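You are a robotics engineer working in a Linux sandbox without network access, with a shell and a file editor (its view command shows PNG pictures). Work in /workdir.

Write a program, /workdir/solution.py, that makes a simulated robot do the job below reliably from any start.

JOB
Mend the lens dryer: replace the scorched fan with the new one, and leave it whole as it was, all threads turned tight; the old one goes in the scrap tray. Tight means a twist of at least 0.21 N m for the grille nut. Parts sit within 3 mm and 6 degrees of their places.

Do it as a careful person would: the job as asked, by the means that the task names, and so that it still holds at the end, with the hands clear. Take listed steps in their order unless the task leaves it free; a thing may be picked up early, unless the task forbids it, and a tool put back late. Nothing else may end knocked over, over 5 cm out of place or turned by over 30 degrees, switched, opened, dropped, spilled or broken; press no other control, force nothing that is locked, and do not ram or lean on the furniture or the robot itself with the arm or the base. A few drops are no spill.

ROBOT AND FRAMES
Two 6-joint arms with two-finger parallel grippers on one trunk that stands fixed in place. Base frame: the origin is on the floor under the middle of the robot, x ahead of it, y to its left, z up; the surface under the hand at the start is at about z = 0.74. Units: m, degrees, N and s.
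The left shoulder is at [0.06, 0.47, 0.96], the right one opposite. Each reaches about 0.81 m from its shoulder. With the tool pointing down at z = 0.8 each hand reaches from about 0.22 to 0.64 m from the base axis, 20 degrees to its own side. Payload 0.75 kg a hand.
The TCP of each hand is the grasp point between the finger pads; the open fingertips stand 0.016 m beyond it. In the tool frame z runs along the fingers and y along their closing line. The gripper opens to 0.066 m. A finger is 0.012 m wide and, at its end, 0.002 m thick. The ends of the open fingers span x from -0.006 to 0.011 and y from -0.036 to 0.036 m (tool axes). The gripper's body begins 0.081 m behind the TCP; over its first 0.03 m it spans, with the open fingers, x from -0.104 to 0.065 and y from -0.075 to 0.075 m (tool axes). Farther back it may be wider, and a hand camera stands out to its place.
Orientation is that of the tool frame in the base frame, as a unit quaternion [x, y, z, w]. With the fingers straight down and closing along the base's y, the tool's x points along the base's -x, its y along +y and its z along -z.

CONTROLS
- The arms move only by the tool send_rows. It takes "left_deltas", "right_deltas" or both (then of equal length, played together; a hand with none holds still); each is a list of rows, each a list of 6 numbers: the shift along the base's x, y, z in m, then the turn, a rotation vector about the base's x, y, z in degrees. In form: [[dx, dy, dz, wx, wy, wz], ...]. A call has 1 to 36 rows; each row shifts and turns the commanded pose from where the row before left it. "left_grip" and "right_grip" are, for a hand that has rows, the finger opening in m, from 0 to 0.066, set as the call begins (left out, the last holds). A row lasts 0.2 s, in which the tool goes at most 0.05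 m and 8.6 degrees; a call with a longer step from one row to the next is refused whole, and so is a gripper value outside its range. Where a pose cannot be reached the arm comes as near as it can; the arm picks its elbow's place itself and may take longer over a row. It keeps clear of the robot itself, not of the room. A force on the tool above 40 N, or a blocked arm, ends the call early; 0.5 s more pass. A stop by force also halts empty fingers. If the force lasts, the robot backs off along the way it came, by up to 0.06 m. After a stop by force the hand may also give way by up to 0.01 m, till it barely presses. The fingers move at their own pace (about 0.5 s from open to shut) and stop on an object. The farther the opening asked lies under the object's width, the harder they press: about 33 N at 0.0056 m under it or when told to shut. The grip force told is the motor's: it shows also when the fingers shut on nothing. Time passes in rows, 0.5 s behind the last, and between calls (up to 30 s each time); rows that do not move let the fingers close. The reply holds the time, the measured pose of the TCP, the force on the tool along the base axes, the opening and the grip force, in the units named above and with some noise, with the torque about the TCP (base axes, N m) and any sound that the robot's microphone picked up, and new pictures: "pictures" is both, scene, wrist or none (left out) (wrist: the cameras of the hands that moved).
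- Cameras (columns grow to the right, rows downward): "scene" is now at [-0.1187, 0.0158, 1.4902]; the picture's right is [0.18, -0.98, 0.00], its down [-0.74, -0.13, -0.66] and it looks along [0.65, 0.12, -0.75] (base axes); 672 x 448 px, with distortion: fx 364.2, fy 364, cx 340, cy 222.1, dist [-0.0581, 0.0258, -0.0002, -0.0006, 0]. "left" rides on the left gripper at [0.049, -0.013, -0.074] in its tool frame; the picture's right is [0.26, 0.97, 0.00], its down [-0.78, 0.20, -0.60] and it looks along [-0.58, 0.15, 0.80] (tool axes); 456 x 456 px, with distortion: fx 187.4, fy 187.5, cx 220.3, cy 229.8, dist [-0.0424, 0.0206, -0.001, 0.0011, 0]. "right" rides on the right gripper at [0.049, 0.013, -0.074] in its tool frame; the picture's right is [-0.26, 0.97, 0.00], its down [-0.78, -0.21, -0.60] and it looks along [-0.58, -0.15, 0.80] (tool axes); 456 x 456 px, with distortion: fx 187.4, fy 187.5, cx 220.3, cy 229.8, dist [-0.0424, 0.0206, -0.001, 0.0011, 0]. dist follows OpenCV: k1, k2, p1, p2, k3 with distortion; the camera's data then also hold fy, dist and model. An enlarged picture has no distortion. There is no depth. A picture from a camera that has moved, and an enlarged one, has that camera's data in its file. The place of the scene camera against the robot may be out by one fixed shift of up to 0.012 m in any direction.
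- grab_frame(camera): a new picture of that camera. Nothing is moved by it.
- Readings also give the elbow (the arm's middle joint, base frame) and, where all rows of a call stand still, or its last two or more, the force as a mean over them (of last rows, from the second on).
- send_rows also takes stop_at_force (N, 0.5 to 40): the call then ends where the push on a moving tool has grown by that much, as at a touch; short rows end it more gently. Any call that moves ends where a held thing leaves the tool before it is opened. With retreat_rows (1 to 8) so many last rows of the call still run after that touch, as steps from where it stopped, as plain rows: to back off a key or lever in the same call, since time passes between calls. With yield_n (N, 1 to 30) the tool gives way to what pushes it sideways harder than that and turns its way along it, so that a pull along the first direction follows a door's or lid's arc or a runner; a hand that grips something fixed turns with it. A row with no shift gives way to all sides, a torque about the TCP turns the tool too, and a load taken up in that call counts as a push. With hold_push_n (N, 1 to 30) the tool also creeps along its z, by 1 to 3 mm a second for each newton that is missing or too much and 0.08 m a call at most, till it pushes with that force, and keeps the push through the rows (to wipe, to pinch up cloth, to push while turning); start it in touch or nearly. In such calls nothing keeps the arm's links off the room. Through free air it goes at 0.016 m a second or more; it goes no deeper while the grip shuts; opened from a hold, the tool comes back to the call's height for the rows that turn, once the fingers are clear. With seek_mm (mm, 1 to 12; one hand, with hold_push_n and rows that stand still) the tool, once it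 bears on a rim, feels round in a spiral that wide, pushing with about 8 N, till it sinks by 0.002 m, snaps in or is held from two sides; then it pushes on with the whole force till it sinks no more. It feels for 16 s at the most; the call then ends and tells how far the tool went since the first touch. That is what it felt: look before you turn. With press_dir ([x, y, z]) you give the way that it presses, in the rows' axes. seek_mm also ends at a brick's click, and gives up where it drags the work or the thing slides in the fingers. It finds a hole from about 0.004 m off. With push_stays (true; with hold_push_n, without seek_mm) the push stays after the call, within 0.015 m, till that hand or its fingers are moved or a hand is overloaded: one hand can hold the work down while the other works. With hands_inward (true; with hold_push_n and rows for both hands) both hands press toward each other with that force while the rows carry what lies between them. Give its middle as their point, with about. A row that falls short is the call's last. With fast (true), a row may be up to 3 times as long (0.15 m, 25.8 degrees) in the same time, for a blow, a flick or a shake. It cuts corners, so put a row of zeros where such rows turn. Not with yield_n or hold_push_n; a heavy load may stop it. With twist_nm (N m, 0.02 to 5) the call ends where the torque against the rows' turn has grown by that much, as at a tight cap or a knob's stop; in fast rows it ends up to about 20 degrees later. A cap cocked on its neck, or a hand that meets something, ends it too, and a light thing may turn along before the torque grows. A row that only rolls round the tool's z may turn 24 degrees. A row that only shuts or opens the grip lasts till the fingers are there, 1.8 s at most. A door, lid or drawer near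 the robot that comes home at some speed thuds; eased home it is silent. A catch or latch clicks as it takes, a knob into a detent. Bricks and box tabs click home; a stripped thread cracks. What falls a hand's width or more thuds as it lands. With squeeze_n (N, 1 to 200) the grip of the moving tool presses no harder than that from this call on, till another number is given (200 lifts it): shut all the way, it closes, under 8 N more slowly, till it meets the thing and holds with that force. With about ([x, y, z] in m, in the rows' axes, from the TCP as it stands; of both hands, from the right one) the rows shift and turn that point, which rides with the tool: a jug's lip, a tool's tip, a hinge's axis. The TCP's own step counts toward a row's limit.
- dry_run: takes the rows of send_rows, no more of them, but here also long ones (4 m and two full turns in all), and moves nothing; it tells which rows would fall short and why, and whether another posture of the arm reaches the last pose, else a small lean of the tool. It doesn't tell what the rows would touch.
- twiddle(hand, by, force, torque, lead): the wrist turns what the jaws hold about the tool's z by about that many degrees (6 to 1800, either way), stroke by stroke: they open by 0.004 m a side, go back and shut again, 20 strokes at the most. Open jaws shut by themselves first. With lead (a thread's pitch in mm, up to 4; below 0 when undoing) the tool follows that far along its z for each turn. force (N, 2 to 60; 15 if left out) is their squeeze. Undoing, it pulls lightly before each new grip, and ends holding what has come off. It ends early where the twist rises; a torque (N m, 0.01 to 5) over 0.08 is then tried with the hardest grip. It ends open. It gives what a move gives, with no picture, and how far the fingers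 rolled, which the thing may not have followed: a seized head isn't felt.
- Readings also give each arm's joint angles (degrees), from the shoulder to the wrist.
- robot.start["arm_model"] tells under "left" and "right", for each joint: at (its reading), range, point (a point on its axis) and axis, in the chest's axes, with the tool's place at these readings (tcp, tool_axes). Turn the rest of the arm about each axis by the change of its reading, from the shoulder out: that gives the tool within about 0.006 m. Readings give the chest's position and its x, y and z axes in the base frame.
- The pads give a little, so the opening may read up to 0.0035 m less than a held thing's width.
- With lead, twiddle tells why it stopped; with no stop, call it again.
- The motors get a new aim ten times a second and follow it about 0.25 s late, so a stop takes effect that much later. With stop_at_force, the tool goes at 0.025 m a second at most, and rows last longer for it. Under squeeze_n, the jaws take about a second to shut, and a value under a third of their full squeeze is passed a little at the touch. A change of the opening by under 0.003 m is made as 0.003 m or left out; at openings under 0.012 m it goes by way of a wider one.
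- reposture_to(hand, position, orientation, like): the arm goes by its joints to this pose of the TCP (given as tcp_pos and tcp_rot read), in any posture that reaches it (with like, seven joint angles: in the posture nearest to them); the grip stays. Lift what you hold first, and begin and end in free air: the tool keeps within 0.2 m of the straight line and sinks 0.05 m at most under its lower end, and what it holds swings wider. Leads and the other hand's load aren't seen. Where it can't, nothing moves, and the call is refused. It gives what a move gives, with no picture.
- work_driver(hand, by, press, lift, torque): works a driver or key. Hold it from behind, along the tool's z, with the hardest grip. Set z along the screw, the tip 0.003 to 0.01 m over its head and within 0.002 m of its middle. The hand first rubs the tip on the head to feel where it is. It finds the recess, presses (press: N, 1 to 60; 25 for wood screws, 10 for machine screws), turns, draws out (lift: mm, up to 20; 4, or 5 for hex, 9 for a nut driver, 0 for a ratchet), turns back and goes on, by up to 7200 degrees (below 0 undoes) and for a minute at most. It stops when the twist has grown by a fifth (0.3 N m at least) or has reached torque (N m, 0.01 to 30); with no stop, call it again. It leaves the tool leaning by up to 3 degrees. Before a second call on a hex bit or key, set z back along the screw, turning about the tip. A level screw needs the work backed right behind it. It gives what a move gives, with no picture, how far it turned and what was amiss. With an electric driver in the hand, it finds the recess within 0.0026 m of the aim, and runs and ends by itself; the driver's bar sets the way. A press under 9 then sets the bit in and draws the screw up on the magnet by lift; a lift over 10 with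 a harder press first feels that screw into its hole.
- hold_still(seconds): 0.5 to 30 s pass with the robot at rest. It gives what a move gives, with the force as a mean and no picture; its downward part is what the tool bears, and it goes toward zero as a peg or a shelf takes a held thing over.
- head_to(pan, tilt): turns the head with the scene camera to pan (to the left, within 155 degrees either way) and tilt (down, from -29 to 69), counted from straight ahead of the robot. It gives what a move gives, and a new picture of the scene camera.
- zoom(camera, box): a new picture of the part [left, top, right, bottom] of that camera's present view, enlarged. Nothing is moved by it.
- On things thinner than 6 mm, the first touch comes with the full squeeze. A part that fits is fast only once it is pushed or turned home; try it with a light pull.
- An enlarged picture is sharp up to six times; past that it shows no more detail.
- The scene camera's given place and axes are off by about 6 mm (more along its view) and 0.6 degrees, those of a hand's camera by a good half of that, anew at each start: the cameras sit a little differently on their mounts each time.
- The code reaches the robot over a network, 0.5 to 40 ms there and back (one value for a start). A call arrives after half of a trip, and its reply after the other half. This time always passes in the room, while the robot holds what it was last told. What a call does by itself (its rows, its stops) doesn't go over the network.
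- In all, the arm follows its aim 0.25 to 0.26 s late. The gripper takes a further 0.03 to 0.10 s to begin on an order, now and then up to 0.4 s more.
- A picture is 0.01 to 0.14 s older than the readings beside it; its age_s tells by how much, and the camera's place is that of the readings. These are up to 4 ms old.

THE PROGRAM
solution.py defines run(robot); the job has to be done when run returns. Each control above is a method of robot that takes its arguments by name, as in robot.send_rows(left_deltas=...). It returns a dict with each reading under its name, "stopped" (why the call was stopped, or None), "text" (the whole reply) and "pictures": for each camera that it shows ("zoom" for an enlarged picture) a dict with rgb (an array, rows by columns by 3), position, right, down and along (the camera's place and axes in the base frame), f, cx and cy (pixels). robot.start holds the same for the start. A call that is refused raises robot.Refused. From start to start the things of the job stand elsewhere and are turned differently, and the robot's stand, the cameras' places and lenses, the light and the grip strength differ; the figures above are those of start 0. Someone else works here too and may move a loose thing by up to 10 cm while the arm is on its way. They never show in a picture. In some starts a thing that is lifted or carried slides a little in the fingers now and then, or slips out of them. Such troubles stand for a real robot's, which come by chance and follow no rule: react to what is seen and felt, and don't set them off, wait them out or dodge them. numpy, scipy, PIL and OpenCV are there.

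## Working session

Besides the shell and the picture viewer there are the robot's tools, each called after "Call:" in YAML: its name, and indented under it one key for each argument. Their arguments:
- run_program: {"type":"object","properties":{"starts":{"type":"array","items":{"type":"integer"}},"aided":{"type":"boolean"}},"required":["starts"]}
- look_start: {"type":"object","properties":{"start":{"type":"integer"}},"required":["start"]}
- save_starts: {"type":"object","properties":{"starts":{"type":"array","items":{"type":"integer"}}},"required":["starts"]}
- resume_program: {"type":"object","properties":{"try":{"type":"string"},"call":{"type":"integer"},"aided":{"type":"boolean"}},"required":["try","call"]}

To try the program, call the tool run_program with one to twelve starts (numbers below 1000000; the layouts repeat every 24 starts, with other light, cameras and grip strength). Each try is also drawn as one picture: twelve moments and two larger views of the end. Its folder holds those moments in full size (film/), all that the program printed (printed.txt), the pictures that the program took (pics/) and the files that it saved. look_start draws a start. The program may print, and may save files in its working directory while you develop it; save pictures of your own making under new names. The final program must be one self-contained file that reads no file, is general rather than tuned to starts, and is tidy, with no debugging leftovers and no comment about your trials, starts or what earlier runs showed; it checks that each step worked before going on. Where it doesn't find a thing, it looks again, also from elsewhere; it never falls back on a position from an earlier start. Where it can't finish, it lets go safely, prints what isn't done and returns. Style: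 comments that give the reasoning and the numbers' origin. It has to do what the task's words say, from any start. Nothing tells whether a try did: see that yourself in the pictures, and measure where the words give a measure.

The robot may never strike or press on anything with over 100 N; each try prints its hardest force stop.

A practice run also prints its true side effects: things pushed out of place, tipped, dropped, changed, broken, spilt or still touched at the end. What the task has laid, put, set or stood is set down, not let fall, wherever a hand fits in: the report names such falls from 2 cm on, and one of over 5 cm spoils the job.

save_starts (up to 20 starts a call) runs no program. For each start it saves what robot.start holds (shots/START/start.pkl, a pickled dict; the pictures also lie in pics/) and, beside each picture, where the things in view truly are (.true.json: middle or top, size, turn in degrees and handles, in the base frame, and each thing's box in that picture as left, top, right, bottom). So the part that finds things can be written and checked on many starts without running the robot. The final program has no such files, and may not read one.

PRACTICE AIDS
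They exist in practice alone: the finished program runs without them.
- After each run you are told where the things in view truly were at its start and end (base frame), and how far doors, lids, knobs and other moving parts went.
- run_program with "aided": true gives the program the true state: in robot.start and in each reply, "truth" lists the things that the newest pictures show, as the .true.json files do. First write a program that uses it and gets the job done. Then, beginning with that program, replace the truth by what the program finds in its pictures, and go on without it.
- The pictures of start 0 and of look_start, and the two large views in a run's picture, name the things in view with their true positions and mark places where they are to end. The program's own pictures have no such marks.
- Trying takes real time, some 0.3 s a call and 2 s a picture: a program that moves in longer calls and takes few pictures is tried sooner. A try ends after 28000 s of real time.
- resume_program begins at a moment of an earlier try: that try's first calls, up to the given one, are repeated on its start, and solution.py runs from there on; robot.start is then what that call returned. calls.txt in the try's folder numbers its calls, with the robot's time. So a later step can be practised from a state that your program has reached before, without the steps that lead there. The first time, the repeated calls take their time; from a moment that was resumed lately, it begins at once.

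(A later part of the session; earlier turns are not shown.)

```bash
cd /workdir && cmp solution.py dev/final_v3.py && echo same && wc -l solution.py && python -m py_compile solution.py && grep -nE "open\(|np\.load|imread|imwrite|pickle|truth|import " solution.py | head -20; ls runs | tail -14; ls runs/052_start207; cat runs/052_start207/printed.txt | tail -40
```

```text
same
1905 solution.py
13:import contextlib
14:import itertools
16:import cv2
17:import numpy as np
18:from scipy.optimize import least_squares
19:from scipy.spatial.transform import Rotation
051_start194
051_start195
052_start204
052_start205
052_start206
052_start207
052_start208
052_start209
052_start210
052_start211
052_start212
052_start213
052_start214
052_start215
calls.txt
film
film.png
pics
printed.txt
solution.py
Trouble: the left arm was stopped: stopped in row 8 (left hand): the held thing left the tool; the commanded pose is now the measured one.
Trouble: the new fan is not where it was.
The dryer is mended; its nuts bore 0.36 and 0.34 N m.
```

View /workdir/runs/052_start207/film.png

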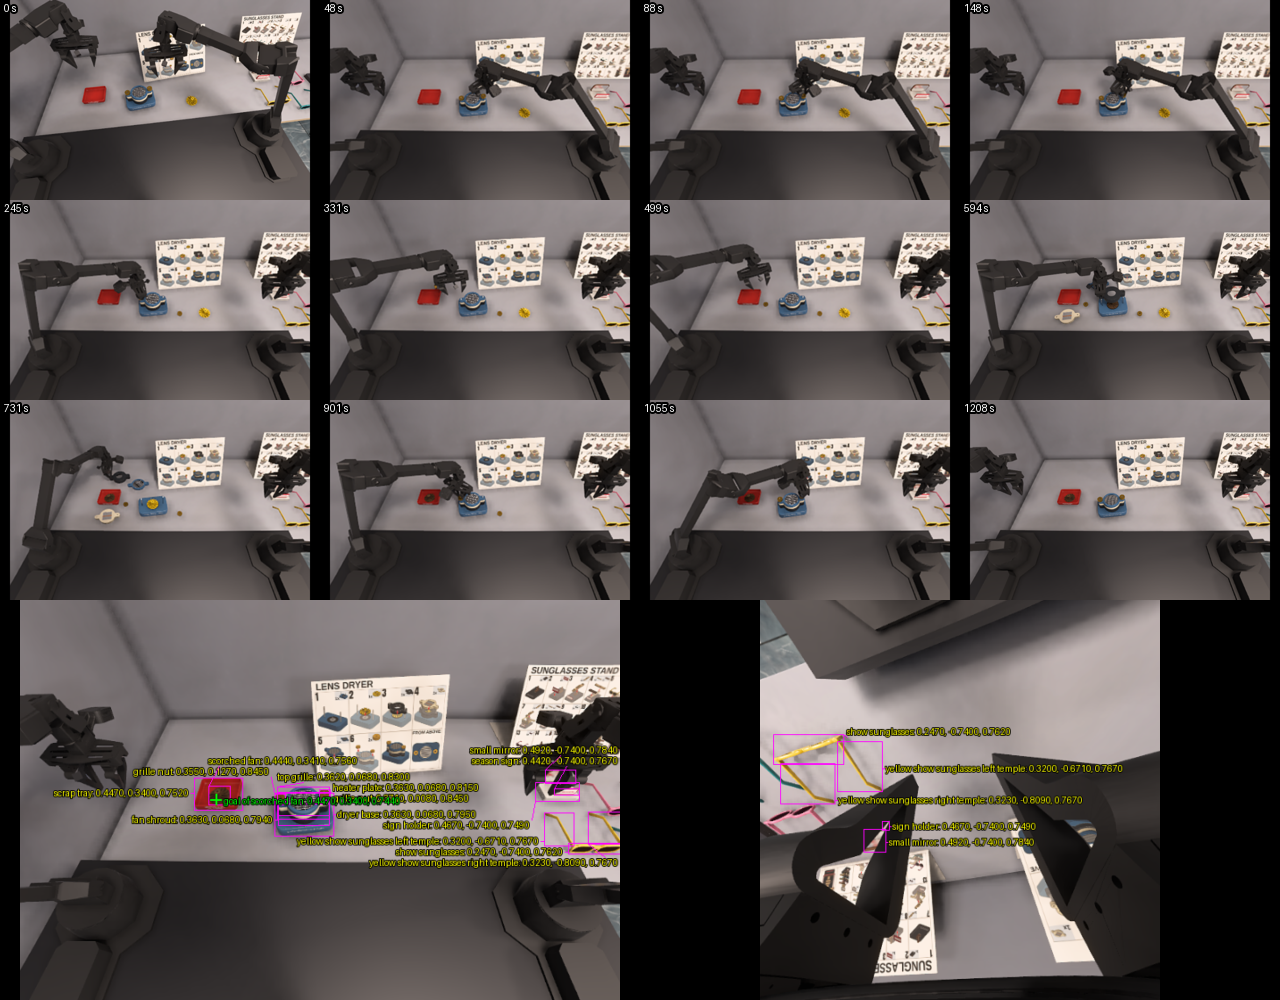

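```bash
cd /workdir && for d in runs/052_start*; do echo "== $d $(cmp -s $d/solution.py solution.py && echo same-file)"; cat $d/printed.txt; done
```

```text
== runs/052_start204 same-file
Trouble: the new fan is not where it was.
The dryer is mended; its nuts bore 0.35 and 0.36 N m.
== runs/052_start205 same-file
The dryer is mended; its nuts bore 0.44 and 0.36 N m.
== runs/052_start206 same-file
Trouble: the fan shroud is not where it was.
The dryer is mended; its nuts bore 0.34 and 0.36 N m.
== runs/052_start207 same-file
Trouble: the left arm was stopped: stopped in row 8 (left hand): the held thing left the tool; the commanded pose is now the measured one.
Trouble: the new fan is not where it was.
The dryer is mended; its nuts bore 0.36 and 0.34 N m.
== runs/052_start208 same-file
The dryer is mended; its nuts bore 0.37 and 0.33 N m.
== runs/052_start209 same-file
The dryer is mended; its nuts bore 0.35 and 0.37 N m.
== runs/052_start210 same-file
Trouble: the right hand has lost its hold.
The dryer is mended; its nuts bore 0.35 and 0.35 N m.
== runs/052_start211 same-file
The dryer is mended; its nuts bore 0.33 and 0.34 N m.
== runs/052_start212 same-file
The dryer is mended; its nuts bore 0.34 and 0.37 N m.
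== runs/052_start213 same-file
The dryer is mended; its nuts bore 0.36 and 0.37 N m.
== runs/052_start214 same-file
The dryer is mended; its nuts bore 0.36 and 0.35 N m.
== runs/052_start215 same-file
The dryer is mended; its nuts bore 0.34 and 0.34 N m.
```

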